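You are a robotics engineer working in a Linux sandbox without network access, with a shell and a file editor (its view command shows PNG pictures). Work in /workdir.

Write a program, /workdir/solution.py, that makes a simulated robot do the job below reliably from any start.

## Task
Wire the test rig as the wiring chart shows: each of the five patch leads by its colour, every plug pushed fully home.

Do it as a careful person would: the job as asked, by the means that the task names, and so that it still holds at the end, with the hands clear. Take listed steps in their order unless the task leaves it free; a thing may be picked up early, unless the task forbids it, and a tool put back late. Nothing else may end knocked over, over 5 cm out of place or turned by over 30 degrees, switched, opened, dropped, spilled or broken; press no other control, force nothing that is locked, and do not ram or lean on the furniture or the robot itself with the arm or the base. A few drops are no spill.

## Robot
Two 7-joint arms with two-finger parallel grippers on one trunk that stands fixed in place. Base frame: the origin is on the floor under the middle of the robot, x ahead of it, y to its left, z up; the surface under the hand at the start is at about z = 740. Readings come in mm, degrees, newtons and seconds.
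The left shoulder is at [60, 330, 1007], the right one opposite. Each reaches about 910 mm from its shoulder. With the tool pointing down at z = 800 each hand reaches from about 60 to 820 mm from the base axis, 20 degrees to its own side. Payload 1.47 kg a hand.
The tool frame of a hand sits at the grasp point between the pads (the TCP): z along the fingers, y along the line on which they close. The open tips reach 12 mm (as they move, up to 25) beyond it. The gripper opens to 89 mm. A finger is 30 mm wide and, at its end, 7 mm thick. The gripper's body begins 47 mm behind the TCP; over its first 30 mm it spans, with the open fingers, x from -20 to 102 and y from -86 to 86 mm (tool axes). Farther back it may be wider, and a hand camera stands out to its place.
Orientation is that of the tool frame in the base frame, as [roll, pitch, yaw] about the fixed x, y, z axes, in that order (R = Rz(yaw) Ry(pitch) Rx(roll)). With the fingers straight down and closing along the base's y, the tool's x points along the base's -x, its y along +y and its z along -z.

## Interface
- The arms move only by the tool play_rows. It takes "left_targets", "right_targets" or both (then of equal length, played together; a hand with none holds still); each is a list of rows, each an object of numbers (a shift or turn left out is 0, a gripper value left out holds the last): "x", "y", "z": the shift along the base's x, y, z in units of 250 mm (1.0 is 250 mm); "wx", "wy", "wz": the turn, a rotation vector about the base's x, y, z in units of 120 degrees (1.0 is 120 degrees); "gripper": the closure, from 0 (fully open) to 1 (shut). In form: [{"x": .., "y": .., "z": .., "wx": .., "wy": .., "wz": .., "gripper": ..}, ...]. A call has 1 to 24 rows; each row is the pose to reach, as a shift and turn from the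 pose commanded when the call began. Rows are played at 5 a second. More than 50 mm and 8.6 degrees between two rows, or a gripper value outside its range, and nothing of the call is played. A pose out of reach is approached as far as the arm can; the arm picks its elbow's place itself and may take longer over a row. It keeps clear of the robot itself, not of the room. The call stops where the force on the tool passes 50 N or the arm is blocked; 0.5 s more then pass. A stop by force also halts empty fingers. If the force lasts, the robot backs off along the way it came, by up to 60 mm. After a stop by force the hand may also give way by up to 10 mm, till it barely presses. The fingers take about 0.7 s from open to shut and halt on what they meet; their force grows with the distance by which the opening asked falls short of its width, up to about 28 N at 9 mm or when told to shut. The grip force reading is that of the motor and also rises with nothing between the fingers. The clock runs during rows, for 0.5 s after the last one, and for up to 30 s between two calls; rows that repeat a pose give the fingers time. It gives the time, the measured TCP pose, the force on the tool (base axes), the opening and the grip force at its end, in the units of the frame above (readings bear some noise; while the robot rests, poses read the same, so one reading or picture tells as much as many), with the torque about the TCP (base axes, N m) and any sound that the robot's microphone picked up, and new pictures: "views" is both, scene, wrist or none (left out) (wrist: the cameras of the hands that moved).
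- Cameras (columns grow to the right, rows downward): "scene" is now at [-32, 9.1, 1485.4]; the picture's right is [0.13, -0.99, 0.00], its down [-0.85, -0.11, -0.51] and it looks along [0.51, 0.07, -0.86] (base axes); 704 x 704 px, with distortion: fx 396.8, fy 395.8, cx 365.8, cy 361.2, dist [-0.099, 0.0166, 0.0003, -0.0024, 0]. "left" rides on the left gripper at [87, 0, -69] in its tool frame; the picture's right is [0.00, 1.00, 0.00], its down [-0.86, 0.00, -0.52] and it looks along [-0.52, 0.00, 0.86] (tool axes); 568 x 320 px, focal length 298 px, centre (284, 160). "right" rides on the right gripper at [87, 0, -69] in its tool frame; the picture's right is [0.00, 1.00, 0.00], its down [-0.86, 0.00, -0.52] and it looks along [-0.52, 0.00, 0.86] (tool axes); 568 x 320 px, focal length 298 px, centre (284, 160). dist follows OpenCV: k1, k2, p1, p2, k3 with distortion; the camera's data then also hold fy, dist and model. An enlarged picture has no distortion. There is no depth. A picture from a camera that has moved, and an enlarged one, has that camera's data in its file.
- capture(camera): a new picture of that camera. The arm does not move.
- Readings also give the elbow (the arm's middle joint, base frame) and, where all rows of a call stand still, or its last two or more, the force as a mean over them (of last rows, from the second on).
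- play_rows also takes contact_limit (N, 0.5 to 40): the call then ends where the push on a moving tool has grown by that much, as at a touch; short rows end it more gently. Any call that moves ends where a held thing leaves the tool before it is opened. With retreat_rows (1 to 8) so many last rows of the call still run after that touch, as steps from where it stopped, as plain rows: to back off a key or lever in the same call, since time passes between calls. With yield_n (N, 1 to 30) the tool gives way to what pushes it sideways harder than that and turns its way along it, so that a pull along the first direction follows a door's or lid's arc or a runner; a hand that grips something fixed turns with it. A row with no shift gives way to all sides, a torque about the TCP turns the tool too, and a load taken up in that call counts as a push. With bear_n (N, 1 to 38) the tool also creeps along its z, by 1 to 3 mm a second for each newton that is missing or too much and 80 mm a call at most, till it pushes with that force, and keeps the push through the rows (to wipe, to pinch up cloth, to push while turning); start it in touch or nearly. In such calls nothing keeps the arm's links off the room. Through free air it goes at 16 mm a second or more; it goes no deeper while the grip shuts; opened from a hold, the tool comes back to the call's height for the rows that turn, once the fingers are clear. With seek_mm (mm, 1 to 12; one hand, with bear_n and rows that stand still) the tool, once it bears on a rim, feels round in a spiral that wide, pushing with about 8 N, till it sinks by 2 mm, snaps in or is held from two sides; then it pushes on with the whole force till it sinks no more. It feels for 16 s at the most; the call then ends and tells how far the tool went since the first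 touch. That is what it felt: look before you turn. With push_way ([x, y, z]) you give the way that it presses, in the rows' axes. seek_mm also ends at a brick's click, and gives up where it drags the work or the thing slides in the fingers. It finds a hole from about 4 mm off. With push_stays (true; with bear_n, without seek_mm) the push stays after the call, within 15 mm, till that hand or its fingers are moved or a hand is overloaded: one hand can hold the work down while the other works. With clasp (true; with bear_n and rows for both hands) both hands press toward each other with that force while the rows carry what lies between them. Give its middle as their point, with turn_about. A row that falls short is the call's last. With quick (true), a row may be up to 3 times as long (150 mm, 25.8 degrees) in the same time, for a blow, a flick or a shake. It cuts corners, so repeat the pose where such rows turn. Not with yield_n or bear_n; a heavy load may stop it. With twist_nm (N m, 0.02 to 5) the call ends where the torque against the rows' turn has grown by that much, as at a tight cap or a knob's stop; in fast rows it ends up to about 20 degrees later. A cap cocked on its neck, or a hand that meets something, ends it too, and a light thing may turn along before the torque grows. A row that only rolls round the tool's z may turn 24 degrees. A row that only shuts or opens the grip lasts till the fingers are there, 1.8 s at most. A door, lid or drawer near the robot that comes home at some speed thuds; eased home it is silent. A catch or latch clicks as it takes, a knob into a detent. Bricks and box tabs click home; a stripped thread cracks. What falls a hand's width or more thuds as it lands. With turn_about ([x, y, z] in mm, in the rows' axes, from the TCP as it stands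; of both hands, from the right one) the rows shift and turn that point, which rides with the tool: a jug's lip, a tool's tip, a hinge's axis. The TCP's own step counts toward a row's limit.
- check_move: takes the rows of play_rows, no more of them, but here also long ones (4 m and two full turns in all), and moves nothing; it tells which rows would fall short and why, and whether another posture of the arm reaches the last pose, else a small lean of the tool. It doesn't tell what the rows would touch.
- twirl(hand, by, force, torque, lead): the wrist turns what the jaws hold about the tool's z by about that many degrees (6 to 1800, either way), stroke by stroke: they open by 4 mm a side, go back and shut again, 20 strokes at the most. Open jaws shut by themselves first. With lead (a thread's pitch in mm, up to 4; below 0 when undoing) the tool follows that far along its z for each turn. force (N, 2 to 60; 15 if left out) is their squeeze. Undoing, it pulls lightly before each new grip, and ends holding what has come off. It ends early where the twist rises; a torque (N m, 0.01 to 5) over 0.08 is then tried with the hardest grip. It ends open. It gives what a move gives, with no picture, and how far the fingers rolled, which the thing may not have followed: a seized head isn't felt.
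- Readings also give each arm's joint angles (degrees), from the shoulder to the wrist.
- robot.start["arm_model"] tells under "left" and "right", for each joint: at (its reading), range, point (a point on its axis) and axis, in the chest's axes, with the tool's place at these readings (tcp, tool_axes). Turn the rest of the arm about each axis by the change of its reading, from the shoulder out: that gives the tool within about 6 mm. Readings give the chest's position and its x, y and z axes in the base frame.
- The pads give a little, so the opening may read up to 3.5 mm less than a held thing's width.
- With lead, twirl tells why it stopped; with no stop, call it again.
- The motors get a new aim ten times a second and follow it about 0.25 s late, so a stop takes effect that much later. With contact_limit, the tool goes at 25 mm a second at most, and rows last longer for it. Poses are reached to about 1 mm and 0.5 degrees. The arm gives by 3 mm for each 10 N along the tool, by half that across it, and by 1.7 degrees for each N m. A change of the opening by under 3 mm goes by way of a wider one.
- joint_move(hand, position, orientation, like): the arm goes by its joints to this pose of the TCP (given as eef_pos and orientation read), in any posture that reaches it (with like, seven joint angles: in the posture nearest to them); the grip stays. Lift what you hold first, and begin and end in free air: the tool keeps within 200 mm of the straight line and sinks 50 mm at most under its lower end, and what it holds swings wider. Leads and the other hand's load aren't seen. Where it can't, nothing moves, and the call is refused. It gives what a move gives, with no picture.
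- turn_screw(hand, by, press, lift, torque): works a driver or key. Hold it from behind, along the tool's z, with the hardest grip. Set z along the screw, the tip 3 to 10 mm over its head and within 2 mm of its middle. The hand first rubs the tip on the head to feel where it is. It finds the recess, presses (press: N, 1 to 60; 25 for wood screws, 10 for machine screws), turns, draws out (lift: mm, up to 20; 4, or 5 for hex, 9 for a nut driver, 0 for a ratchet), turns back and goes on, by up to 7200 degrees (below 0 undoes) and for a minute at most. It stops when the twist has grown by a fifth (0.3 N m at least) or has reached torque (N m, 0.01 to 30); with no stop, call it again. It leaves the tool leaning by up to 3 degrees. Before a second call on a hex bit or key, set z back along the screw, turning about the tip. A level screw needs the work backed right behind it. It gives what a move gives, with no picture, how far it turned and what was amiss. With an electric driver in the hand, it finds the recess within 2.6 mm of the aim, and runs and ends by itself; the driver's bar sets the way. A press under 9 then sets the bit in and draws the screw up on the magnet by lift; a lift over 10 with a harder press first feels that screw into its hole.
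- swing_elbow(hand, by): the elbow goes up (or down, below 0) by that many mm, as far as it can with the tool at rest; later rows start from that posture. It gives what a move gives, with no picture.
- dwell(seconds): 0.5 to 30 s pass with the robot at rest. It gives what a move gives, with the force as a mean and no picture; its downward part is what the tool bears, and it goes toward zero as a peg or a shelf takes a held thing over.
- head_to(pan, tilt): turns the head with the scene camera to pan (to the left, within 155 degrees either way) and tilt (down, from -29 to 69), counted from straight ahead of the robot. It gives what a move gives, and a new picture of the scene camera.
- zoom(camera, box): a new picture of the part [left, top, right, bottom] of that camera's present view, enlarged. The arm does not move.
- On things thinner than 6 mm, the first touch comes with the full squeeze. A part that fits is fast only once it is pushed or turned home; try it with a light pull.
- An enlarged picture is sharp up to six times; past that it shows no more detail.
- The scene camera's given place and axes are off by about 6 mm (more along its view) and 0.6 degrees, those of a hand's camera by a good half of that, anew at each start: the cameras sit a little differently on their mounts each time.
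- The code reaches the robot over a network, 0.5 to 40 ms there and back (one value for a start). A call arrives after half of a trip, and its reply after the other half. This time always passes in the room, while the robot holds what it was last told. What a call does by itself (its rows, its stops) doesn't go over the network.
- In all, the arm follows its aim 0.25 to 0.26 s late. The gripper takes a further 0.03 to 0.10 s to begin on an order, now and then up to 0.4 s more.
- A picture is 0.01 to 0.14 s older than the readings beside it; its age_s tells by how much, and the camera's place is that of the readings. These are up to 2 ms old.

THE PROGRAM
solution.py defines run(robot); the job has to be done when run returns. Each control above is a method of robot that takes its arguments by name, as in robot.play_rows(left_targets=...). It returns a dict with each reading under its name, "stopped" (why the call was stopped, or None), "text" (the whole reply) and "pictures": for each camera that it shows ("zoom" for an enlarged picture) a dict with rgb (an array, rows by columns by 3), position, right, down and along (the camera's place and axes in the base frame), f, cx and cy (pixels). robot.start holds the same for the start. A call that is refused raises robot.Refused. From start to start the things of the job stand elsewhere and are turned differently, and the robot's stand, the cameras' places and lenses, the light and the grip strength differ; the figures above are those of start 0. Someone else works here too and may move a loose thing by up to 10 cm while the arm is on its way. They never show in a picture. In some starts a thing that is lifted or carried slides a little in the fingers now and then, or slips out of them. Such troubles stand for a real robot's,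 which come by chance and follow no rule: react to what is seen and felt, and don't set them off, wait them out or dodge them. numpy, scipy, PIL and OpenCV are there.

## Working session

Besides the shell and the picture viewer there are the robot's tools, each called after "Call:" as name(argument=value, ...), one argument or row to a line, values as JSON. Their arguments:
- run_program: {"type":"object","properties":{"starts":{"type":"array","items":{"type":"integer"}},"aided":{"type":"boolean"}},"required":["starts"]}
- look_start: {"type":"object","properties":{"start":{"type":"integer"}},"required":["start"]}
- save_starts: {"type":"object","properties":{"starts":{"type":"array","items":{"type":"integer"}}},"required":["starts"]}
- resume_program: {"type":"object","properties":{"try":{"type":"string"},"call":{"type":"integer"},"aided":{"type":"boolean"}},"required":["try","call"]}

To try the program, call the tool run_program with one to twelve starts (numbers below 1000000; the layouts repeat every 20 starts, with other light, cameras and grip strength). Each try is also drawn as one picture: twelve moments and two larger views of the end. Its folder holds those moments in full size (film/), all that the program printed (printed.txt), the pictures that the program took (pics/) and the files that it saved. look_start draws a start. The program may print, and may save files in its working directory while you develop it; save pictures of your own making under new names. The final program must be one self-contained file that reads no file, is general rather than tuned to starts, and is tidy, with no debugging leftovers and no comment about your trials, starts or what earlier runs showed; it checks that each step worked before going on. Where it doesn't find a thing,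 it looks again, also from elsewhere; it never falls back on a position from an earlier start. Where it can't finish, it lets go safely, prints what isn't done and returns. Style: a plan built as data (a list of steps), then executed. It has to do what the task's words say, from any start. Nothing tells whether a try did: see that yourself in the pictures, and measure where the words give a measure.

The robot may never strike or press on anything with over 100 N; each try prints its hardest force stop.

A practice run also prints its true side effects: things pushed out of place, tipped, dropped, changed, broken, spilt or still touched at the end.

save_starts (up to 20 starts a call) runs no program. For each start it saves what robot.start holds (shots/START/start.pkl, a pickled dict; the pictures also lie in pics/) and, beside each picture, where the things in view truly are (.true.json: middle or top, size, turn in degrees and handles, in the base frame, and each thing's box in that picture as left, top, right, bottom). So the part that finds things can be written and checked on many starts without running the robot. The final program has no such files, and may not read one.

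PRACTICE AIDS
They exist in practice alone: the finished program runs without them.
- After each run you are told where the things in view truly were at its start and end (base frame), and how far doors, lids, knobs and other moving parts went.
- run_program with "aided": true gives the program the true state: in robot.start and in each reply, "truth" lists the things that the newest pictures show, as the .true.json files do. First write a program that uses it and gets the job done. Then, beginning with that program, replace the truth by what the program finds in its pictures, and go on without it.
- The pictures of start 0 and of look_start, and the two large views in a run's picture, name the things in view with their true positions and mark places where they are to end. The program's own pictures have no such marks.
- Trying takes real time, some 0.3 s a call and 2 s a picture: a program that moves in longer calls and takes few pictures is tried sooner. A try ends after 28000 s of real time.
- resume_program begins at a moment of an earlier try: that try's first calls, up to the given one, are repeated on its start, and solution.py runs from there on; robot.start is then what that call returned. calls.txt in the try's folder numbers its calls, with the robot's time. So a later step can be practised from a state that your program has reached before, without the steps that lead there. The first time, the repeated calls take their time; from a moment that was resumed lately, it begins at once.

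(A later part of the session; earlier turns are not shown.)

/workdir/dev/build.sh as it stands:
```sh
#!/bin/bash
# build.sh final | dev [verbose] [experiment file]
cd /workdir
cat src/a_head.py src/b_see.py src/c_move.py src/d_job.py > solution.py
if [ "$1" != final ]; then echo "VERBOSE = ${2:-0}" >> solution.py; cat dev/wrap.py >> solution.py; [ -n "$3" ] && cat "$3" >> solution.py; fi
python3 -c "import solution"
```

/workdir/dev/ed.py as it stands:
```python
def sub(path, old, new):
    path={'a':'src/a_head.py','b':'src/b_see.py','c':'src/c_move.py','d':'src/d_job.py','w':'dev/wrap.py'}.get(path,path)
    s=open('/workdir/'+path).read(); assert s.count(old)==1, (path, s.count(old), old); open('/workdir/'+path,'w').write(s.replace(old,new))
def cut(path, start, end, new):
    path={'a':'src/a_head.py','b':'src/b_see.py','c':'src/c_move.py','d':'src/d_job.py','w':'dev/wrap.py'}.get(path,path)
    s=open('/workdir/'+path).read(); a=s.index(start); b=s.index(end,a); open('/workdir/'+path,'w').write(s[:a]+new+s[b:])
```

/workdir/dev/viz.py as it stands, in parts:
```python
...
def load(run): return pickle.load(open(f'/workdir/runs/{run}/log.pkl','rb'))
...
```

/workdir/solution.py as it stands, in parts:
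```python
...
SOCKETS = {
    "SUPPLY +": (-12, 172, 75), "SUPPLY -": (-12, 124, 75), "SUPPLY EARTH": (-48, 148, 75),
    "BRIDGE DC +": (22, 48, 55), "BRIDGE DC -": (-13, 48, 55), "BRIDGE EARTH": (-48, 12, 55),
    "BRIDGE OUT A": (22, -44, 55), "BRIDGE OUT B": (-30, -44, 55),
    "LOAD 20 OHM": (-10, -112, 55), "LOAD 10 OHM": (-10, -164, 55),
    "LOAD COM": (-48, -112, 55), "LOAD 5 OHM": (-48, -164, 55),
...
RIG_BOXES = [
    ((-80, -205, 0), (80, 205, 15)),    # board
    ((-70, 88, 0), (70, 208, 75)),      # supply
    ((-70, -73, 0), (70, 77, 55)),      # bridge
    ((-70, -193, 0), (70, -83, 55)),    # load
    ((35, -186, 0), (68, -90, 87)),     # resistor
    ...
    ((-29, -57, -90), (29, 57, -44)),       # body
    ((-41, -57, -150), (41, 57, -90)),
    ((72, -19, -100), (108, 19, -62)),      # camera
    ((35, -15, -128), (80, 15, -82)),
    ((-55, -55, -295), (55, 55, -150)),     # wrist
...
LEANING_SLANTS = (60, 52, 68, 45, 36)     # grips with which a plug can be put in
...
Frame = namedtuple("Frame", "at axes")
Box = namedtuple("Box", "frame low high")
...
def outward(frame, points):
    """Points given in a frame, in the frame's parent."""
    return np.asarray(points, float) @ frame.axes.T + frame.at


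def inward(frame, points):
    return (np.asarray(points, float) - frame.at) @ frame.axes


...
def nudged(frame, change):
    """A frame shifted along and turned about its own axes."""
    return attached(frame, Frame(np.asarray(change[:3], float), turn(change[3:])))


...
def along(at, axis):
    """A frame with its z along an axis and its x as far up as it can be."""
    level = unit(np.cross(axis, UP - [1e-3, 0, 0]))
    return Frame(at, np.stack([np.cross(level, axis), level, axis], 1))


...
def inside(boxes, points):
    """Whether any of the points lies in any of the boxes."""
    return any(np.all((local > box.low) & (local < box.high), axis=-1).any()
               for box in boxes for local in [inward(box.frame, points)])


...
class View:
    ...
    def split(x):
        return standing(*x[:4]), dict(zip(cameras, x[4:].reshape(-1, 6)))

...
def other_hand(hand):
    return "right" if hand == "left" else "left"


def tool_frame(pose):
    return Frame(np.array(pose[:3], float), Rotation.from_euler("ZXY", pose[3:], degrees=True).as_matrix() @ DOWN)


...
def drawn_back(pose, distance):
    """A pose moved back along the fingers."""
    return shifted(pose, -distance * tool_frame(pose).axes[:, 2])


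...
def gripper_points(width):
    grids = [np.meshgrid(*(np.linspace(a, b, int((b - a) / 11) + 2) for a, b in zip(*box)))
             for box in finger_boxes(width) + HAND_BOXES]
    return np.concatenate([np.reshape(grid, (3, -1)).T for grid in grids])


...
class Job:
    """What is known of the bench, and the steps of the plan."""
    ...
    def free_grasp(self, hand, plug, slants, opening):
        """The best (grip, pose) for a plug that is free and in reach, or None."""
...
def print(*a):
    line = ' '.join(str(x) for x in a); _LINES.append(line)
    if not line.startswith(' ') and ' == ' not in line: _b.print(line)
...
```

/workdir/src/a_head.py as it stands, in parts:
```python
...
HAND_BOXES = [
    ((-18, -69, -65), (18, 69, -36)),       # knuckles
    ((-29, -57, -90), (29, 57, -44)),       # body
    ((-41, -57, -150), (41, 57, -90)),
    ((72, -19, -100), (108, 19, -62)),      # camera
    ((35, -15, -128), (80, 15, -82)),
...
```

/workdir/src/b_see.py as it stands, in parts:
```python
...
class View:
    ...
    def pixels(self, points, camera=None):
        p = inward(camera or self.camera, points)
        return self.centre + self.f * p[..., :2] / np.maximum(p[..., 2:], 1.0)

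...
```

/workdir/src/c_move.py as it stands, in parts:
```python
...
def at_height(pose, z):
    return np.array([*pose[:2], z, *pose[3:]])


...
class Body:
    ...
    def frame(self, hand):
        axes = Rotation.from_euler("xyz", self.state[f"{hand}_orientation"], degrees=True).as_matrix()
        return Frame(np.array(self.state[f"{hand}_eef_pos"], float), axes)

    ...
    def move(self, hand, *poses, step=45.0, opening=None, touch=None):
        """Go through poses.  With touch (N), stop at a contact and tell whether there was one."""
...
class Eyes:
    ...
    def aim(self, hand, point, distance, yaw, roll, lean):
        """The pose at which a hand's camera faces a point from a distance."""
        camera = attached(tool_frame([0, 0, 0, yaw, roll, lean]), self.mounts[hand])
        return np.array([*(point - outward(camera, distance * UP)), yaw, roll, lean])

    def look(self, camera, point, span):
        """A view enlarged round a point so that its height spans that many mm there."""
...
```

```bash
cd /workdir; grep case runs/033_start153/dev.txt
```

```text
case -156 64 19 43 hit True tcp [-157.    62.5   52.1] [18.9  0.1 42.8] F [-0.9  0.3  0.1] T [-0.01 -0.03 -0.02] edge in tool [-51.  -5. -78.]  model False q7 [76.8, -166.8]
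case -160 73 10 41 hit True tcp [-160.3   72.5   48. ] [10.2  0.  40.5] F [1.5 0.5 2.4] T [ 0.02 -0.16  0.02] edge in tool [-52.  -2. -80.] on top plane: rig [-77.  88.  75.] tool [-47.  -1. -76.] model False q7 [75.3, -170.3]
case -125 148 0 30 hit False tcp [-124.3  147.    31.6] [-0.2 -0.2 29.8] F [0.2 0.1 0.2] T [-0.02  0.    0.01] edge in tool [-26.   0. -65.]  model True q7 [61.3, -175.7]
case -150 148 0 30 hit False tcp [-149.2  148.4   30.8] [-0.1 -0.2 29.7] F [-1.1  0.7  3.9] T [ 0.05 -0.35  0.04] edge in tool [-47.  -1. -78.]  model False q7 [58.5, -173.1]
case -175 148 0 30 hit False tcp [-176.1  145.6   33.2] [-0.2 -0.1 29.8] F [0.3 1.4 0.4] T [0.01 0.05 0.01] edge in tool [-71.   1. -89.]  model False q7 [56.8, -170.3]
case -200 148 0 30 hit False tcp [-199.   146.7   31.7] [-0.1 -0.1 30.3] F [ 0.5  0.7 -0.1] T [-0.01  0.01  0.  ] edge in tool [ -90.    0. -102.]  model False q7 [55.5, -168.8]
case -125 148 0 45 hit True tcp [-123.5  148.2   55.3] [ 0.1 -0.1 44.7] F [-0.1  0.   1.3] T [ 0.   -0.13 -0.03] edge in tool [-24.  -1. -52.]  model True q7 [80.4, -175.3]
case -150 148 0 45 hit True tcp [-150.8  146.5   54.8] [ 0.1  0.  44.6] F [-0.9  0.1  2.4] T [ 0.03 -0.19 -0.04] edge in tool [-43.   0. -71.] on top plane: rig [-80. 153.  75.] tool [-36.   5. -64.] model False q7 [77.7, -174.0]
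case -175 148 0 45 hit True tcp [-174.1  147.3   48.4] [-0.2  0.3 45.2] F [ 0.3 -0.8  0.3] T [ 0.03 -0.04  0.  ] edge in tool [-54.  -0. -93.]  model False q7 [75.5, -173.6]
case -200 148 0 45 hit False tcp [-199.3  147.8   33.1] [-0.2 -0.2 45.1] F [ 0.4 -0.2  0.7] T [ 0.03 -0.02  0.04] edge in tool [ -62.   -1. -121.]  model False q7 [70.8, -173.7]
case -125 148 0 60 hit True tcp [-126.2  148.5   81.3] [ 0.2 -0.1 59.9] F [ 1.2 -0.3  1.4] T [ 0.07 -0.13  0.  ] edge in tool [-34.  -1. -45.]  model False q7 [98.6, -175.2]
case -150 148 0 60 hit True tcp [-149.6  148.2   81.1] [ 0.1  0.3 59.8] F [-0.6 -0.6  2.7] T [-0.05 -0.26 -0.01] edge in tool [-45.  -1. -66.] on top plane: rig [-56. 137.  75.] tool [-52. -13. -78.] model False q7 [96.1, -174.4]
case -175 148 0 60 hit True tcp [-176.2  149.6   76.7] [ 0.1 -0.1 60.1] F [ 0.  -0.3  0. ] T [ 0.   -0.03  0.01] edge in tool [-54.  -3. -91.]  model False q7 [93.0, -174.6]
case -200 148 0 60 hit True tcp [-199.2  147.4   38.6] [-0.  -0.1 59.8] F [-1.3 -0.5  2.4] T [-0.01 -0.24  0.  ] edge in tool [ -34.   -1. -130.] on top plane: rig [-123.  146.   75.] tool [ -7.  -2. -85.] model True q7 [85.8, -175.7]
case -160 70 0 45 hit True tcp [-159.5   68.3   54.7] [ 0.1 -0.1 44.5] F [-0.3  0.   0.5] T [ 0.02 -0.17  0.01] edge in tool [-50.  19. -77.]  model False q7 [76.8, -165.4]
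case -160 50 0 45 hit False tcp [-158.3   50.2   34.4] [-0.   0.  44.4] F [-1.3  0.3  4.3] T [ 0.   -0.49  0.06] edge in tool [-35.  37. -91.]  model True q7 [74.4, -164.8]
case -160 35 0 45 hit False tcp [-159.1   33.9   34.3] [ 0.3  0.  44.2] F [-1.1  1.   3.7] T [-0.06 -0.34  0.05] edge in tool [-36.  53. -92.]  model True q7 [74.3, -163.1]
case -160 226 0 45 hit False tcp [-160.5  226.5   31.2] [ 0.2 -0.1 45.3] F [-0.7 -0.4  0.3] T [-0.02  0.03 -0.01] edge in tool [-32. -20. -95.]  model True q7 [72.2, -176.1]
case -160 246 0 45 hit False tcp [-160.9  244.7   33.3] [ 0.2 -0.1 44.8] F [0.8 0.  0.2] T [0.01 0.04 0.02] edge in tool [-35. -38. -93.]  model True q7 [71.8, -173.0]
case -160 261 0 45 hit False tcp [-159.8  261.7   31.7] [ 0.1  0.1 45. ] F [0.1 0.6 0. ] T [-0.01 -0.01 -0.01] edge in tool [-32. -55. -94.]  model True q7 [74.5, -159.9]
```

```bash
cd /workdir/dev; python3 - <<'EOF'
from ed import *
sub('a', """    ((-41, -57, -150), (41, 57, -90)),
""", """    ((-41, -57, -150), (41, 57, -90)),
    ((-56, -18, -104), (-29, 34, -80)),     # boss on its back
""")
EOF
cd ..; dev/build.sh final; cat > dev/t39.py <<'EOF'
import sys, re, glob, pickle; sys.path.insert(0, '/workdir')
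from solution import *
import solution as S
boss = np.reshape(np.meshgrid(np.linspace(-56,-29,8), np.linspace(-18,34,12), np.linspace(-104,-80,8)), (3,-1)).T
n = hit = 0
for d in sorted(glob.glob('runs/02[3-6]_*')):
    log = pickle.load(open(d + '/log.pkl', 'rb'))
    st = pickle.load(open(d + '/states.pkl', 'rb'))
    closed = [l for l in open(d + '/dev.txt') if l.startswith('  closed')]
    sn = [s for s in st if s['label'][0] == 'closed']
    for l, s in zip(closed, sn):
        z = pickle.loads(s['state']); rig = Frame(*z['rig'])
        pose = np.array(eval(re.search(r'pose (\[.*?\])', l).group(1)))
        n += 1
        solids = [Box(rig, *c) for c in RIG_BOXES]
        plugs = [Box(Frame(outward(rig, SOCKETS[k]), rig.axes), (-9,-9,0), (9,9,48)) for k in z['seated']]
        P = np.concatenate([outward(tool_frame(drawn_back(pose, dd)), boss) for dd in (0, 25, 50)])
        a, b = inside(solids, P), inside(plugs, P)
        if a or b:
            hit += 1; print(d, s['label'], inward(rig, pose[:3]).round(0), pose[3:], 'solids', a, 'plugs', b, l.split(' w ')[1][:5])
print(n, hit)
EOF
python3 dev/t39.py
```

```text
runs/023_start102 ('closed', 'left', 'red') [-144.   58.   30.] [29. -0. 34.] solids True plugs False 13.3 
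runs/023_start114 ('closed', 'left', 'black') [-169.   71.   32.] [11. -0. 41.] solids True plugs False 12.8 
runs/023_start114 ('closed', 'left', 'green') [-121.   64.   41.] [ -6. -31.   1.] solids False plugs True 13.1 
runs/023_start117 ('closed', 'left', 'green') [-122.   71.   41.] [-14. -31.   0.] solids False plugs True 12.9 
runs/023_start121 ('closed', 'left', 'green') [-100.    9.   38.] [ 42. -34.  25.] solids True plugs False 13.4 
runs/023_start123 ('closed', 'left', 'black') [-120.   67.   32.] [ 17. -10.  29.] solids True plugs True 13.3 
runs/023_start124 ('closed', 'left', 'black') [-128.   64.   33.] [ 18. -10.  27.] solids True plugs False 13.3 
runs/023_start128 ('closed', 'left', 'black') [-167.   70.   33.] [13. -0. 40.] solids True plugs False 29.6 
runs/023_start130 ('closed', 'left', 'black') [-140.   65.   37.] [  1. -35.  18.] solids True plugs False 13.1 
runs/023_start130 ('closed', 'left', 'green') [-132.   61.   36.] [  4. -36.  13.] solids True plugs True 13.4 
runs/023_start139 ('closed', 'left', 'black') [-122.   76.   35.] [ 11. -20.  26.] solids True plugs False 13.2 
runs/023_start139 ('closed', 'left', 'green') [-120.   73.   37.] [ -1. -26.   5.] solids False plugs True 13.0 
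runs/024_start148 ('closed', 'left', 'black') [-166.   70.   34.] [12. -0. 42.] solids True plugs False 29.5 
runs/024_start149 ('closed', 'left', 'red') [-139.   70.   30.] [ 8. -0. 38.] solids True plugs False 12.7 
runs/024_start149 ('closed', 'left', 'black') [-169.   71.   32.] [11. -0. 41.] solids True plugs False 29.6 
runs/024_start151 ('closed', 'left', 'black') [-166.   57.   35.] [18.  9. 38.] solids True plugs False 13.4 
runs/024_start151 ('closed', 'left', 'green') [-109.   55.   41.] [ -2. -36.  -0.] solids False plugs True 13.3 
runs/024_start153 ('closed', 'left', 'black') [-168.   70.   33.] [11. -0. 40.] solids True plugs False 13.1 
runs/024_start156 ('closed', 'left', 'green') [-115.   49.   40.] [  3. -36.   7.] solids False plugs True 13.4 
runs/024_start158 ('closed', 'left', 'green') [-139.   50.   37.] [  4. -34.  14.] solids True plugs True 13.2 
runs/024_start161 ('closed', 'left', 'black') [-168.   71.   33.] [11. -0. 40.] solids True plugs False 13.3 
runs/024_start161 ('closed', 'left', 'green') [-120.   74.   43.] [-15. -30.  -1.] solids False plugs True 13.4 
runs/024_start167 ('closed', 'left', 'green') [-120.   59.   41.] [  1. -35.   6.] solids False plugs True 13.2 
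runs/025_start104 ('closed', 'left', 'black') [-133.   60.   36.] [20. -0. 35.] solids True plugs True 14.1 
runs/025_start104 ('closed', 'right', 'blue') [-173. -122.   36.] [27. 18. 35.] solids False plugs True 12.9 
runs/025_start104 ('closed', 'left', 'green') [-147.   55.   37.] [ 11. -34.  23.] solids False plugs True 13.0 
runs/026_start121 ('closed', 'left', 'black') [-169.   71.   31.] [12. -0. 41.] solids True plugs False 29.5 
runs/026_start126 ('closed', 'left', 'black') [-166.   71.   32.] [14. -0. 39.] solids True plugs False 13.1 
runs/026_start140 ('closed', 'left', 'black') [-168.   71.   33.] [12. -0. 42.] solids True plugs False 29.7 
runs/026_start140 ('closed', 'left', 'green') [-119.   60.   41.] [ -4. -31.   7.] solids False plugs True 13.1 
runs/026_start153 ('closed', 'left', 'black') [-164.   71.   32.] [10. -0. 41.] solids True plugs False 29.7 
runs/026_start153 ('closed', 'left', 'green') [-123.   72.   38.] [ -1. -27.   6.] solids False plugs True 13.4 
runs/026_start156 ('closed', 'left', 'black') [-122.   66.   35.] [ 15. -10.  30.] solids True plugs True 13.3 
runs/026_start156 ('closed', 'left', 'green') [-132.   60.   35.] [ 9. -0. 32.] solids True plugs True 13.2 
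runs/026_start161 ('closed', 'left', 'green') [-122.   73.   42.] [-22. -30. -10.] solids False plugs True 13.2 
405 35
```

```bash
cd /workdir; python3 - <<'EOF'
s = open('dev/e10.py').read()
import re
s = re.sub(r"    cases = .*\n", "    cases = [(-160, y, 0, 45) for y in (66, 62, 58, 54, 223, 218, 213, 208, 203)] + [(x, 148, 0, 45) for x in (-182, -190)] + [(x, 148, 0, 20) for x in (-140, -130)]\n", s)
s += """
    B.move(hand, at_height(B.pose(hand), 950)); B.move(hand, np.array([420, 120, 950, 90, 0, 0.]))
    for ang in ((0, 75, 0), (-40, 75, 0)):
        pass
    B.move(hand, np.array([420, 120, 950, 0, 0, 0.]))
    p = outward(B.frame(hand), [-40, 0, -90])
    pose = job.eyes.aim('right', p, 260, 0, 70, 0)
    B.move('right', pose); v = job.eyes.look('right', p, 200)
    im = np.clip(v.image * 150, 0, 255).astype(np.uint8).copy()
    for lo, hi in HAND_BOXES:
        for c in product(*zip(lo, hi)):
            q = v.pixels(outward(B.frame(hand), c)); cv2.circle(im, (int(q[0]), int(q[1])), 2, (255, 0, 0) if lo[0] == -56 else (0, 255, 0), -1)
    cv2.imwrite('boss.png', im[:, :, ::-1])
"""
open('dev/e11.py', 'w').write(s)
EOF
dev/build.sh dev 0 dev/e11.py
```

```text
(no output)
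```

Call:
run_program(
  starts=[153],
  aided=true,
)

```text
start 153: the program ran to its end; ended at 137 s after 74 calls; force stops 0; side effects: none; picture: runs/034_start153/film.png
truly, at the start (base frame, mm): red patch lead middle [466.0, 482.0, 748.0]; red banana plug middle [359.0, 488.0, 751.0], turned -82.0 degrees; red banana plug middle [364.0, 448.0, 751.0], turned -82.0 degrees; black patch lead middle [476.0, 407.0, 748.0]; black banana plug middle [369.0, 412.0, 751.0], turned -82.0 degrees; black banana plug middle [375.0, 373.0, 751.0], turned -82.0 degrees; green patch lead middle [487.0, 332.0, 748.0]; green banana plug middle [380.0, 337.0, 751.0], turned -82.0 degrees; green banana plug middle [385.0, 298.0, 751.0], turned -82.0 degrees; yellow patch lead middle [485.0, -238.0, 748.0]; yellow banana plug middle [380.0, -216.0, 751.0], turned -91.0 degrees; yellow banana plug middle [380.0, -256.0, 751.0], turned -91.0 degrees; blue patch lead middle [484.0, -314.0, 748.0]; blue banana plug middle [379.0, -292.0, 751.0], turned -91.0 degrees; blue banana plug middle [379.0, -332.0, 751.0], turned -91.0 degrees; test rig middle [459.0, 40.0, 783.0], turned -91.0 degrees
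truly, at the end (base frame, mm): red patch lead middle [466.0, 482.0, 748.0]; red banana plug middle [359.0, 488.0, 751.0], turned -82.0 degrees; red banana plug middle [364.0, 448.0, 751.0], turned -82.0 degrees; black patch lead middle [476.0, 407.0, 748.0]; black banana plug middle [369.0, 412.0, 751.0], turned -82.0 degrees; black banana plug middle [375.0, 373.0, 751.0], turned -82.0 degrees; green patch lead middle [487.0, 332.0, 748.0]; green banana plug middle [380.0, 337.0, 751.0], turned -82.0 degrees; green banana plug middle [385.0, 298.0, 751.0], turned -82.0 degrees; yellow patch lead middle [485.0, -238.0, 748.0]; yellow banana plug middle [380.0, -216.0, 751.0], turned -91.0 degrees; yellow banana plug middle [380.0, -256.0, 751.0], turned -91.0 degrees; blue patch lead middle [484.0, -314.0, 748.0]; blue banana plug middle [379.0, -292.0, 751.0], turned -91.0 degrees; blue banana plug middle [379.0, -332.0, 751.0], turned -91.0 degrees; test rig middle [459.0, 40.0, 783.0], turned -91.0 degrees
case -160 66 0 45 hit True tcp [-160.7   65.1   54.8] [-0.2 -0.1 44.6] F [-0.6 -0.9  1. ] T [ 0.03 -0.16 -0.09] edge in tool [-51.  22. -78.]  model True q7 [82.7, -174.6]
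case -160 62 0 45 hit False tcp [-160.    61.6   33.8] [ 0.2 -0.1 43.8] F [-2.8  0.2  6.2] T [ 0.05 -0.61  0.09] edge in tool [-37.  25. -92.]  model True q7 [79.1, -174.7]
case -160 58 0 45 hit False tcp [-159.3   57.7   33.8] [-0.  -0.1 43.9] F [-1.4 -0.8  6. ] T [ 0.12 -0.63 -0.02] edge in tool [-36.  29. -92.]  model True q7 [79.5, -174.5]
case -160 54 0 45 hit True tcp [-159.5   54.3   34.4] [ 0.2 -0.2 44.3] F [-1.5  0.4  2. ] T [ 0.01 -0.24  0.12] edge in tool [-36.  32. -92.] on top plane: rig [-66.  84.  75.] tool [-39.  28. -95.] model True q7 [79.8, -174.1]
case -160 223 0 45 hit False tcp [-159.7  221.1   32.6] [-0.   0.1 44.9] F [ 0.1  0.6 -0.2] T [-0.01 -0.02  0.02] edge in tool [-33. -14. -93.]  model True q7 [72.2, -175.3]
case -160 218 0 45 hit False tcp [-158.4  216.3   32.8] [-0.1  0.1 45.3] F [ 0.9  0.  -0.4] T [ 0.    0.03 -0.03] edge in tool [-32.  -9. -92.]  model True q7 [72.7, -174.7]
case -160 213 0 45 hit False tcp [-159.9  213.4   31.5] [ 0.   0.1 44.9] F [-0.7  0.9  0.8] T [ 0.01 -0.01 -0.01] edge in tool [-33.  -6. -94.]  model True q7 [72.0, -174.1]
case -160 208 0 45 hit True tcp [-160.9  207.    55.3] [ 0.  -0.1 44.8] F [-0.9  0.5  1.2] T [-0.03 -0.18  0.03] edge in tool [-51.  -0. -78.]  model True q7 [75.5, -174.0]
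case -160 203 0 45 hit True tcp [-158.6  202.7   54.9] [-0.1  0.1 44.6] F [-1.  -1.2  2. ] T [ 0.   -0.18 -0.1 ] edge in tool [-49.  -0. -77.] on top plane: rig [-80. 193.  75.] tool [-42. -11. -69.] model True q7 [75.5, -173.1]
case -182 148 0 45 hit True tcp [-180.7  149.2   40.1] [-0.  -0.3 44.5] F [-1.   0.4  3.5] T [-0.06 -0.44 -0.02] edge in tool [ -55.   -3. -102.] on top plane: rig [-66. 133.  75.] tool [ -57.  -17. -105.] model True q7 [71.1, -168.8]
case -190 148 0 45 hit False tcp [-190.3  147.1   32.7] [-0.1 -0.2 45.1] F [-0.4  0.2  0.3] T [-0.02  0.01 -0.01] edge in tool [ -55.   -1. -115.]  model False q7 [69.7, -168.5]
case -140 148 0 20 hit False tcp [-139.   149.3   32.2] [-0.  -0.2 19.8] F [ 1.1 -0.9  0.4] T [ 0.01  0.   -0.02] edge in tool [-50.  -2. -64.]  model False q7 [46.6, -164.7]
case -130 148 0 20 hit False tcp [-131.1  148.    32.6] [-0.   0.1 20.1] F [-0.5 -0.4 -0.3] T [-0.02  0.    0.01] edge in tool [-43.  -1. -61.]  model False q7 [47.5, -164.2]
calls 74 pictures 1 cpu 3
```

```bash
cd /workdir; cat runs/034_start153/dev.txt | grep -v '^  '; ls runs/034_start153
```

```text
0.0 call 0 == park ('right',) cpu 2
5.0 call 2 == park ('left',) cpu 2
case -160 66 0 45 hit True tcp [-160.7   65.1   54.8] [-0.2 -0.1 44.6] F [-0.6 -0.9  1. ] T [ 0.03 -0.16 -0.09] edge in tool [-51.  22. -78.]  model True q7 [82.7, -174.6]
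case -160 62 0 45 hit False tcp [-160.    61.6   33.8] [ 0.2 -0.1 43.8] F [-2.8  0.2  6.2] T [ 0.05 -0.61  0.09] edge in tool [-37.  25. -92.]  model True q7 [79.1, -174.7]
case -160 58 0 45 hit False tcp [-159.3   57.7   33.8] [-0.  -0.1 43.9] F [-1.4 -0.8  6. ] T [ 0.12 -0.63 -0.02] edge in tool [-36.  29. -92.]  model True q7 [79.5, -174.5]
case -160 54 0 45 hit True tcp [-159.5   54.3   34.4] [ 0.2 -0.2 44.3] F [-1.5  0.4  2. ] T [ 0.01 -0.24  0.12] edge in tool [-36.  32. -92.] on top plane: rig [-66.  84.  75.] tool [-39.  28. -95.] model True q7 [79.8, -174.1]
case -160 223 0 45 hit False tcp [-159.7  221.1   32.6] [-0.   0.1 44.9] F [ 0.1  0.6 -0.2] T [-0.01 -0.02  0.02] edge in tool [-33. -14. -93.]  model True q7 [72.2, -175.3]
case -160 218 0 45 hit False tcp [-158.4  216.3   32.8] [-0.1  0.1 45.3] F [ 0.9  0.  -0.4] T [ 0.    0.03 -0.03] edge in tool [-32.  -9. -92.]  model True q7 [72.7, -174.7]
case -160 213 0 45 hit False tcp [-159.9  213.4   31.5] [ 0.   0.1 44.9] F [-0.7  0.9  0.8] T [ 0.01 -0.01 -0.01] edge in tool [-33.  -6. -94.]  model True q7 [72.0, -174.1]
case -160 208 0 45 hit True tcp [-160.9  207.    55.3] [ 0.  -0.1 44.8] F [-0.9  0.5  1.2] T [-0.03 -0.18  0.03] edge in tool [-51.  -0. -78.]  model True q7 [75.5, -174.0]
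case -160 203 0 45 hit True tcp [-158.6  202.7   54.9] [-0.1  0.1 44.6] F [-1.  -1.2  2. ] T [ 0.   -0.18 -0.1 ] edge in tool [-49.  -0. -77.] on top plane: rig [-80. 193.  75.] tool [-42. -11. -69.] model True q7 [75.5, -173.1]
case -182 148 0 45 hit True tcp [-180.7  149.2   40.1] [-0.  -0.3 44.5] F [-1.   0.4  3.5] T [-0.06 -0.44 -0.02] edge in tool [ -55.   -3. -102.] on top plane: rig [-66. 133.  75.] tool [ -57.  -17. -105.] model True q7 [71.1, -168.8]
case -190 148 0 45 hit False tcp [-190.3  147.1   32.7] [-0.1 -0.2 45.1] F [-0.4  0.2  0.3] T [-0.02  0.01 -0.01] edge in tool [ -55.   -1. -115.]  model False q7 [69.7, -168.5]
case -140 148 0 20 hit False tcp [-139.   149.3   32.2] [-0.  -0.2 19.8] F [ 1.1 -0.9  0.4] T [ 0.01  0.   -0.02] edge in tool [-50.  -2. -64.]  model False q7 [46.6, -164.7]
case -130 148 0 20 hit False tcp [-131.1  148.    32.6] [-0.   0.1 20.1] F [-0.5 -0.4 -0.3] T [-0.02  0.    0.01] edge in tool [-43.  -1. -61.]  model False q7 [47.5, -164.2]
calls 74 pictures 1 cpu 3
boss.png
calls.txt
dev.txt
film
film.png
log.pkl
pics
printed.txt
solution.py
states.pkl
```

View /workdir/runs/034_start153/boss.png

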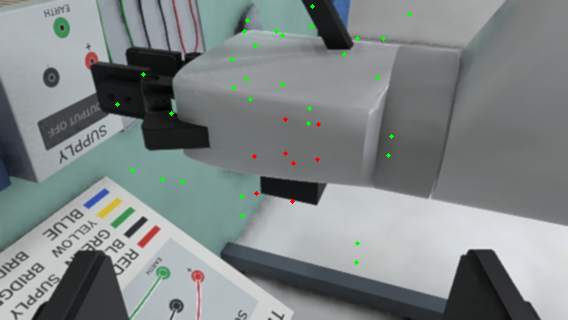

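```bash
cd /workdir/dev; python3 - <<'EOF'
from ed import *
sub('a', "((-56, -18, -104), (-29, 34, -80)),     # boss on its back", "((-56, -5, -112), (-29, 26, -80)),      # box on its back")
EOF
cd ..; dev/build.sh final; sed -i 's/np.linspace(-18,34,12), np.linspace(-104,-80,8)/np.linspace(-5,26,12), np.linspace(-112,-80,8)/' dev/t39.py; python3 dev/t39.py
```

```text
runs/023_start102 ('closed', 'left', 'red') [-144.   58.   30.] [29. -0. 34.] solids True plugs False 13.3 
runs/023_start114 ('closed', 'left', 'black') [-169.   71.   32.] [11. -0. 41.] solids True plugs False 12.8 
runs/023_start121 ('closed', 'left', 'green') [-100.    9.   38.] [ 42. -34.  25.] solids True plugs False 13.4 
runs/023_start123 ('closed', 'left', 'black') [-120.   67.   32.] [ 17. -10.  29.] solids True plugs True 13.3 
runs/023_start124 ('closed', 'left', 'black') [-128.   64.   33.] [ 18. -10.  27.] solids True plugs False 13.3 
runs/023_start128 ('closed', 'left', 'black') [-167.   70.   33.] [13. -0. 40.] solids True plugs False 29.6 
runs/023_start130 ('closed', 'left', 'black') [-140.   65.   37.] [  1. -35.  18.] solids True plugs False 13.1 
runs/023_start130 ('closed', 'left', 'green') [-132.   61.   36.] [  4. -36.  13.] solids True plugs True 13.4 
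runs/023_start139 ('closed', 'left', 'black') [-122.   76.   35.] [ 11. -20.  26.] solids True plugs False 13.2 
runs/023_start139 ('closed', 'left', 'green') [-120.   73.   37.] [ -1. -26.   5.] solids False plugs True 13.0 
runs/024_start126 ('closed', 'left', 'black') [-142.   51.   38.] [32.  9. 32.] solids True plugs False 13.1 
runs/024_start148 ('closed', 'left', 'black') [-166.   70.   34.] [12. -0. 42.] solids True plugs False 29.5 
runs/024_start149 ('closed', 'left', 'red') [-139.   70.   30.] [ 8. -0. 38.] solids True plugs False 12.7 
runs/024_start149 ('closed', 'left', 'black') [-169.   71.   32.] [11. -0. 41.] solids True plugs False 29.6 
runs/024_start151 ('closed', 'left', 'black') [-166.   57.   35.] [18.  9. 38.] solids True plugs False 13.4 
runs/024_start151 ('closed', 'left', 'green') [-109.   55.   41.] [ -2. -36.  -0.] solids False plugs True 13.3 
runs/024_start153 ('closed', 'left', 'black') [-168.   70.   33.] [11. -0. 40.] solids True plugs False 13.1 
runs/024_start156 ('closed', 'left', 'green') [-115.   49.   40.] [  3. -36.   7.] solids False plugs True 13.4 
runs/024_start161 ('closed', 'left', 'black') [-168.   71.   33.] [11. -0. 40.] solids True plugs False 13.3 
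runs/024_start167 ('closed', 'left', 'green') [-120.   59.   41.] [  1. -35.   6.] solids False plugs True 13.2 
runs/025_start104 ('closed', 'left', 'black') [-133.   60.   36.] [20. -0. 35.] solids True plugs True 14.1 
runs/025_start104 ('closed', 'left', 'green') [-147.   55.   37.] [ 11. -34.  23.] solids False plugs True 13.0 
runs/026_start121 ('closed', 'left', 'black') [-169.   71.   31.] [12. -0. 41.] solids True plugs False 29.5 
runs/026_start126 ('closed', 'left', 'black') [-166.   71.   32.] [14. -0. 39.] solids True plugs False 13.1 
runs/026_start140 ('closed', 'left', 'black') [-168.   71.   33.] [12. -0. 42.] solids True plugs False 29.7 
runs/026_start153 ('closed', 'left', 'black') [-164.   71.   32.] [10. -0. 41.] solids True plugs False 29.7 
runs/026_start153 ('closed', 'left', 'green') [-123.   72.   38.] [ -1. -27.   6.] solids False plugs True 13.4 
runs/026_start156 ('closed', 'left', 'black') [-122.   66.   35.] [ 15. -10.  30.] solids True plugs True 13.3 
runs/026_start156 ('closed', 'left', 'green') [-132.   60.   35.] [ 9. -0. 32.] solids True plugs False 13.2 
405 29
```

```bash
cd /workdir; grep -n -A14 "connect ('black', 'BRIDGE DC -')" runs/026_start153/dev.txt | cut -c1-260 | head -70
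```

```text
83:268.0 call 165 == connect ('black', 'BRIDGE DC -') cpu 33
84-  stereo #40 black [299.0, 55.0, 760.0] true [([363.0, 118.0, 758.0], 179.0, 69), ([449.0, 164.0, 827.0], -91.0, 0)]
85-     found c[360.5, 117.8, 764.5] psi 3 tilt 78.8 roll 3 [0.8, 0.62] clutter 0.025
86-  refit #42 c[361.0, 117.8, 764.6] psi 4 tilt 78.8 roll -1 [0.82] true [([363.0, 118.0, 758.0], 179.0, 69)]
87-  closed left pose [370.0, 118.0, 787.0, 4.0, -0.0, 4.0] nominal [ 4.2  0.  21.9] held [ 3.8  0.  21. ] w 13.2 true [([363.0, 117.0, 758.0], 178.0, 67)]
88-  after BRIDGE DC - [446.4  87.7 795.4] [([363.0, 117.0, 758.0], 178.0, 67), ([449.0, 164.0, 827.0], -91.0, 0)]
89-connect black BRIDGE DC -: the black plug has to be laid down afresh
90-288.9 call 178 == recover () cpu 40
91-288.9 call 178 == put_down ('left',) cpu 40
92-    296.9 l n14 [270.3, 101.9, 776.7, 0.1, 0.2, 9.9] F [0.7, 0.6, -0.1] w 13.2 23.4 q [73, -2, -29, 155, 10, 34, -145] el 1302 stopped in row 13 (left hand): touch
93-301.7 call 184 == park ('left',) cpu 40
94:305.2 call 186 == connect ('black', 'BRIDGE DC -') cpu 40
95-305.2 call 186 == look_round () cpu 40
96-  rig now [458.8  39.5 740.4] -0.7
97-  stereo #46 black [278.0, 108.0, 752.0] true [([280.0, 110.0, 749.0], 100.0, 78), ([449.0, 164.0, 827.0], -91.0, 0)]
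98-     found c[280.0, 110.1, 749.4] psi 10 tilt 79.1 roll -2 [0.87, 0.89] clutter 0.023
99-  refit #48 c[279.7, 110.1, 749.4] psi 10 tilt 79.1 roll -3 [0.92] true [([280.0, 110.0, 749.0], 100.0, 78)]
100-  closed left pose [296.0, 113.0, 772.0, 10.0, -0.0, 41.0] nominal [-4.5  0.  25.9] held [ 3.8  0.  21. ] w 29.7 true [([280.0, 110.0, 749.0], 100.0, 78)]
101-  after BRIDGE DC - [446.4  87.7 795.4] [([280.0, 110.0, 749.0], 100.0, 78), ([449.0, 164.0, 827.0], -91.0, 0)]
102-connect black BRIDGE DC -: the left hand strays from its way
103-326.4 call 201 == recover () cpu 45
104-328.9 call 203 == park ('left',) cpu 45
105:332.6 call 205 == connect ('black', 'BRIDGE DC -') cpu 45
106-332.6 call 205 == look_round () cpu 45
107-  rig now [458.8  39.5 740.4] -0.7
108-  stereo #52 black [280.0, 108.0, 752.0] true [([281.0, 110.0, 749.0], 100.0, 78), ([449.0, 164.0, 827.0], -91.0, 0)]
109-     found c[280.7, 110.2, 749.1] psi 9 tilt 78.7 roll -3 [0.89, 0.91] clutter 0.024
110-  refit #54 c[280.3, 110.2, 749.1] psi 10 tilt 78.6 roll -2 [0.99] true [([281.0, 110.0, 749.0], 100.0, 78)]
111-  closed left pose [294.0, 113.0, 774.0, 10.0, -0.0, 25.0] nominal [ 0.1  0.  26.3] held [-0.  -0.  25.8] w 12.9 true [([281.0, 111.0, 749.0], 100.0, 78)]
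112-  way in left yaw 0 gate rise 10 cramp 0
113-  grip #55 c[445.7, 88.4, 842.6] psi -0 tilt 2.3 roll 1 [0.93 0.98] true [([446.0, 88.0, 842.0], 89.0, 2)] held [ 0.1  0.  24.9] slant 33.8 anchors [[0.4, -0.2, 0.0], [-0.6, -0.8, 0.0]]
114-   settled 2 [ 0.6  0.3 -0.1]
115-   probe False [-0.1  0.1 -8.6]
116-    367.3 l n8 [426.2, 87.9, 823.5, -0.5, -0.1, -57.2] F [-5.36, 4.85, 16.11] w 13.1 23.4 q [55, 4, -9, 151, -117, 42, -25] el 1293 heard: snap
117-   pressed 20 clearance 1.7 True sunk 8.2 F [-5.8, 5.3, 19.0] T [0.2, -0.27, 0.16]
118-   pressed 20 clearance 1.6 True sunk 0.1 F [-4.7, 5.2, 19.4] T [0.16, -0.28, 0.08]
119-  after BRIDGE DC - [446.4  87.7 795.4] [([447.0, 88.0, 807.0], 90.0, 0), ([449.0, 164.0, 827.0], -91.0, 0)]
```

```bash
cd /workdir; cat > dev/t40.py <<'EOF'
import sys, re, glob, pickle; sys.path.insert(0, '/workdir')
from solution import *
import solution as S
class FB:
    def can_reach(self, *a): return True
    def pose(self, h): return np.array([300, 0, 990, 0, 0, 0.])
def mk(z):
    j = Job.__new__(Job); j.body = FB(); j.rig = Frame(*z['rig']); j.chart = Frame(*z['chart']); j.seated = z['seated']; j.missed = []; return j
def plug_of(l):
    m = re.search(r'c(\[.*?\]) psi (\S+) tilt (\S+) roll (\S+)', l); c = np.array(eval(m[1])); psi, tilt, roll = map(float, m.groups()[1:])
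    t, p = np.radians([tilt, psi]); e = np.array([-np.sin(t) * np.cos(p), -np.sin(t) * np.sin(p), -np.cos(t)])
    return nudged(along(c - 3 * e, e), [0, 0, 0, 0, 0, roll])
def cases(pat):
    for d in sorted(glob.glob(pat)):
        st = [s for s in pickle.load(open(d + '/states.pkl', 'rb')) if s['label'][0] == 'connect']
        T = open(d + '/dev.txt').read().split(" == connect ")[1:]
        seen = set()
        for s, t in zip(st, T):
            _, col, sock = s['label']; z = pickle.loads(s['state'])
            if col in z['seated'].values() and sock not in seen:
                seen.add(sock)
                L = [l for l in t.split('\n') if l.startswith('  refit')]
                if L: yield d, col, sock, z, plug_of(L[0])
if __name__ == '__main__':
    boxes = list(S.HAND_BOXES); R = {}
    for d, col, sock, z, plug in cases(sys.argv[1]):
        j = mk(z); hand = 'left' if col in ('red', 'black', 'green') else 'right'; res = []
        op = 22 if abs(plug.axes[2, 2]) < 0.15 else 30
        for hb in ([b for b in boxes if b[0][0] != -56], boxes):
            S.HAND_BOXES[:] = hb; gripper_points.cache_clear()
            w = j.free_grasp(hand, plug, LEANING_SLANTS, op) or j.free_grasp(other_hand(hand), plug, LEANING_SLANTS, op)
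            res.append(w and round(np.degrees(np.arctan2(w[0].axes[2, 2], w[0].axes[0, 2]))))
        e = plug.axes[:, 2] @ j.rig.axes
        R.setdefault(col, []).append((d[5:], inward(j.rig, plug.at).round(0).tolist(), round(np.degrees(np.arctan2(-e[1], -e[0]))), round(np.degrees(np.arccos(-e[2]))), res))
    for col, rows in R.items():
        print(col, 'n', len(rows), 'no leaning grasp old/new', [sum(r[-1][k] is None for r in rows) for k in (0, 1)], 'mean', np.mean([r[1] for r in rows], 0).round(), 'sd', np.std([r[1] for r in rows], 0).round())
        if len(sys.argv) > 2 and col in sys.argv[2]:
            for r in rows: print('   ', *r)
EOF
python3 dev/t40.py 'runs/02[3-6]_*' black,green,red
```

```text
yellow n 36 no leaning grasp old/new [0, 0] mean [-128.  -54.   16.] sd [12. 31.  2.]
red n 39 no leaning grasp old/new [2, 2] mean [-114.  120.   29.] sd [41. 38. 24.]
    023_start102 [-13.0, 171.0, 89.0] 56 1 [60, 60]
    023_start107 [-137.0, 103.0, 21.0] 2 49 [60, 60]
    023_start114 [-152.0, 96.0, 17.0] 10 56 [60, 60]
    023_start117 [-133.0, 98.0, 21.0] 33 52 [60, 60]
    023_start121 [-104.0, 186.0, 11.0] 19 77 [None, None]
    023_start123 [-129.0, 85.0, 20.0] 37 50 [60, 60]
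    023_start124 [-136.0, 107.0, 21.0] 14 49 [60, 60]
    023_start125 [-138.0, 123.0, 21.0] 14 49 [60, 60]
    023_start126 [-131.0, 101.0, 22.0] 15 46 [60, 60]
    023_start128 [-142.0, 177.0, 14.0] -46 63 [52, 52]
    023_start130 [-131.0, 75.0, 21.0] 31 51 [60, 60]
    023_start139 [-114.0, 113.0, 23.0] 57 46 [60, 60]
    024_start126 [-120.0, 124.0, 22.0] 54 48 [60, 60]
    024_start140 [-119.0, 124.0, 21.0] 53 47 [60, 60]
    024_start148 [-131.0, 113.0, 21.0] 20 49 [60, 60]
    024_start149 [-13.0, 172.0, 88.0] 10 2 [60, 60]
    024_start151 [-145.0, 104.0, 18.0] 21 56 [60, 60]
    024_start152 [-129.0, 114.0, 22.0] 26 48 [60, 60]
    024_start153 [-145.0, 151.0, 20.0] -18 57 [60, 60]
    024_start155 [-132.0, 97.0, 21.0] 13 47 [60, 60]
    024_start156 [-136.0, 116.0, 20.0] 29 51 [60, 60]
    024_start156 [-11.0, 170.0, 89.0] 88 2 [60, 60]
    024_start158 [-126.0, 25.0, 14.0] 44 60 [60, 60]
    024_start161 [-118.0, 133.0, 22.0] 55 48 [60, 60]
    024_start167 [-129.0, 124.0, 22.0] 25 45 [60, 60]
    025_start104 [-126.0, 128.0, 20.0] 46 50 [60, 60]
    025_start110 [-130.0, 97.0, 22.0] 14 48 [60, 60]
    025_start156 [-126.0, 116.0, 22.0] 35 46 [60, 60]
    025_start156 [-12.0, 172.0, 94.0] -47 1 [60, 60]
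    025_start161 [-131.0, 95.0, 21.0] 18 45 [60, 60]
    026_start102 [-93.0, 226.0, 9.0] 3 79 [None, None]
    026_start121 [-137.0, 109.0, 21.0] -1 49 [60, 60]
    026_start126 [-137.0, 102.0, 21.0] 2 49 [60, 60]
    026_start140 [-136.0, 100.0, 21.0] 30 51 [60, 60]
    026_start153 [-104.0, 76.0, 13.0] 3 68 [36, 36]
    026_start156 [-137.0, 110.0, 20.0] 1 48 [60, 60]
    026_start161 [-122.0, 57.0, 22.0] 31 45 [60, 60]
    026_start167 [-127.0, 126.0, 22.0] 29 44 [60, 60]
    026_start167 [-9.0, 172.0, 89.0] 158 2 [60, 60]
black n 36 no leaning grasp old/new [12, 13] mean [-121.   63.   14.] sd [14. 11.  4.]
    023_start102 [-132.0, 68.0, 9.0] 12 78 [36, 36]
    023_start107 [-121.0, 67.0, 18.0] 3 54 [52, 52]
    023_start114 [-121.0, 73.0, 12.0] 7 82 [None, None]
    023_start117 [-125.0, 68.0, 19.0] 4 56 [45, 45]
    023_start121 [-91.0, 78.0, 18.0] 2 56 [45, 45]
    023_start123 [-131.0, 59.0, 10.0] 19 83 [36, 36]
    023_start124 [-138.0, 56.0, 10.0] 20 81 [36, 36]
    023_start125 [-117.0, 45.0, 18.0] 19 51 [60, 60]
    023_start126 [-118.0, 76.0, 11.0] 6 79 [None, None]
    023_start128 [-120.0, 76.0, 12.0] 6 80 [None, None]
    023_start130 [-143.0, 50.0, 15.0] 22 63 [52, 52]
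    023_start139 [-131.0, 65.0, 11.0] 15 80 [36, 36]
    024_start126 [-150.0, 50.0, 14.0] 26 62 [60, 60]
    024_start140 [-149.0, 54.0, 10.0] 21 83 [36, 36]
    024_start148 [-122.0, 62.0, 11.0] 16 81 [None, None]
    024_start149 [-115.0, 67.0, 12.0] 13 80 [None, None]
    024_start151 [-118.0, 51.0, 19.0] 16 51 [60, 60]
    024_start152 [-127.0, 59.0, 17.0] 18 55 [60, 60]
    024_start153 [-117.0, 66.0, 12.0] 15 81 [None, None]
    024_start155 [-121.0, 76.0, 11.0] 6 79 [None, None]
    024_start156 [-118.0, 59.0, 20.0] 13 51 [60, 60]
    024_start158 [-127.0, 76.0, 17.0] -2 56 [60, 60]
    024_start161 [-106.0, 68.0, 11.0] 12 78 [None, None]
    024_start167 [-118.0, 58.0, 19.0] 16 50 [60, 60]
    025_start104 [-145.0, 55.0, 9.0] 20 80 [45, 36]
    025_start110 [-117.0, 53.0, 18.0] 18 50 [60, 60]
    025_start156 [-92.0, 77.0, 20.0] 5 52 [36, 36]
    025_start161 [-129.0, 78.0, 18.0] -2 56 [45, 45]
    026_start102 [-130.0, 39.0, 17.0] 13 59 [60, 60]
    026_start121 [-108.0, 69.0, 11.0] 10 78 [None, None]
    026_start126 [-104.0, 77.0, 10.0] 5 79 [None, None]
    026_start140 [-111.0, 68.0, 10.0] 11 78 [None, None]
    026_start153 [-96.0, 77.0, 25.0] 5 79 [None, None]
    026_start156 [-133.0, 59.0, 11.0] 18 84 [36, None]
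    026_start161 [-116.0, 50.0, 19.0] 25 51 [60, 60]
    026_start167 [-114.0, 44.0, 15.0] 23 56 [60, 60]
blue n 36 no leaning grasp old/new [0, 0] mean [-128.  -35.   20.] sd [15. 27.  2.]
green n 36 no leaning grasp old/new [0, 0] mean [-135.   40.   17.] sd [23. 26.  3.]
    023_start102 [-108.0, -7.0, 15.0] 62 63 [45, 45]
    023_start107 [-167.0, 35.0, 14.0] 17 65 [52, 52]
    023_start114 [-120.0, 50.0, 19.0] 22 54 [45, 45]
    023_start117 [-122.0, 57.0, 19.0] 14 53 [45, 45]
    023_start121 [-92.0, -4.0, 17.0] 64 61 [60, 52]
    023_start123 [-149.0, 22.0, 14.0] 37 64 [60, 60]
    023_start124 [-165.0, 18.0, 15.0] 36 63 [60, 60]
    023_start125 [-153.0, 26.0, 13.0] 37 62 [60, 60]
    023_start126 [-121.0, 53.0, 20.0] 14 52 [45, 45]
    023_start128 [-162.0, 22.0, 14.0] 36 64 [60, 60]
    023_start130 [-135.0, 45.0, 14.0] 24 65 [45, 36]
    023_start139 [-122.0, 62.0, 14.0] 15 62 [36, 36]
    024_start126 [-158.0, 23.0, 14.0] 37 63 [60, 60]
    024_start140 [-143.0, 41.0, 18.0] 35 56 [60, 60]
    024_start148 [-136.0, 71.0, 21.0] 32 54 [60, 60]
    024_start149 [-163.0, 21.0, 15.0] 44 65 [60, 60]
    024_start151 [-106.0, 40.0, 20.0] 36 51 [52, 45]
    024_start152 [-125.0, 59.0, 21.0] 34 55 [60, 60]
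    024_start153 [-203.0, 119.0, 14.0] -8 67 [60, 60]
    024_start155 [-163.0, 76.0, 16.0] 18 59 [60, 60]
    024_start156 [-110.0, 34.0, 19.0] 42 50 [60, 52]
    024_start158 [-141.0, 35.0, 16.0] 23 59 [52, 52]
    024_start161 [-121.0, 60.0, 20.0] 13 52 [45, 45]
    024_start167 [-115.0, 45.0, 20.0] 40 48 [60, 60]
    025_start104 [-147.0, 40.0, 16.0] 34 60 [60, 60]
    025_start110 [-123.0, 51.0, 20.0] 2 53 [45, 45]
    025_start156 [-159.0, 20.0, 14.0] 37 62 [60, 60]
    025_start161 [-151.0, 38.0, 15.0] 33 59 [60, 60]
    026_start102 [-101.0, -25.0, 17.0] 64 58 [60, 60]
    026_start121 [-121.0, 50.0, 19.0] 20 53 [52, 52]
    026_start126 [-124.0, 52.0, 20.0] 14 52 [45, 45]
    026_start140 [-119.0, 46.0, 18.0] 24 52 [52, 52]
    026_start153 [-125.0, 60.0, 14.0] 15 64 [36, 36]
    026_start156 [-143.0, 58.0, 11.0] 11 77 [45, 36]
    026_start161 [-123.0, 59.0, 19.0] 5 52 [36, 36]
    026_start167 [-116.0, -4.0, 13.0] 65 67 [52, 52]
```

```bash
cd /workdir; dev/build.sh dev 0
```

```text
(no output)
```

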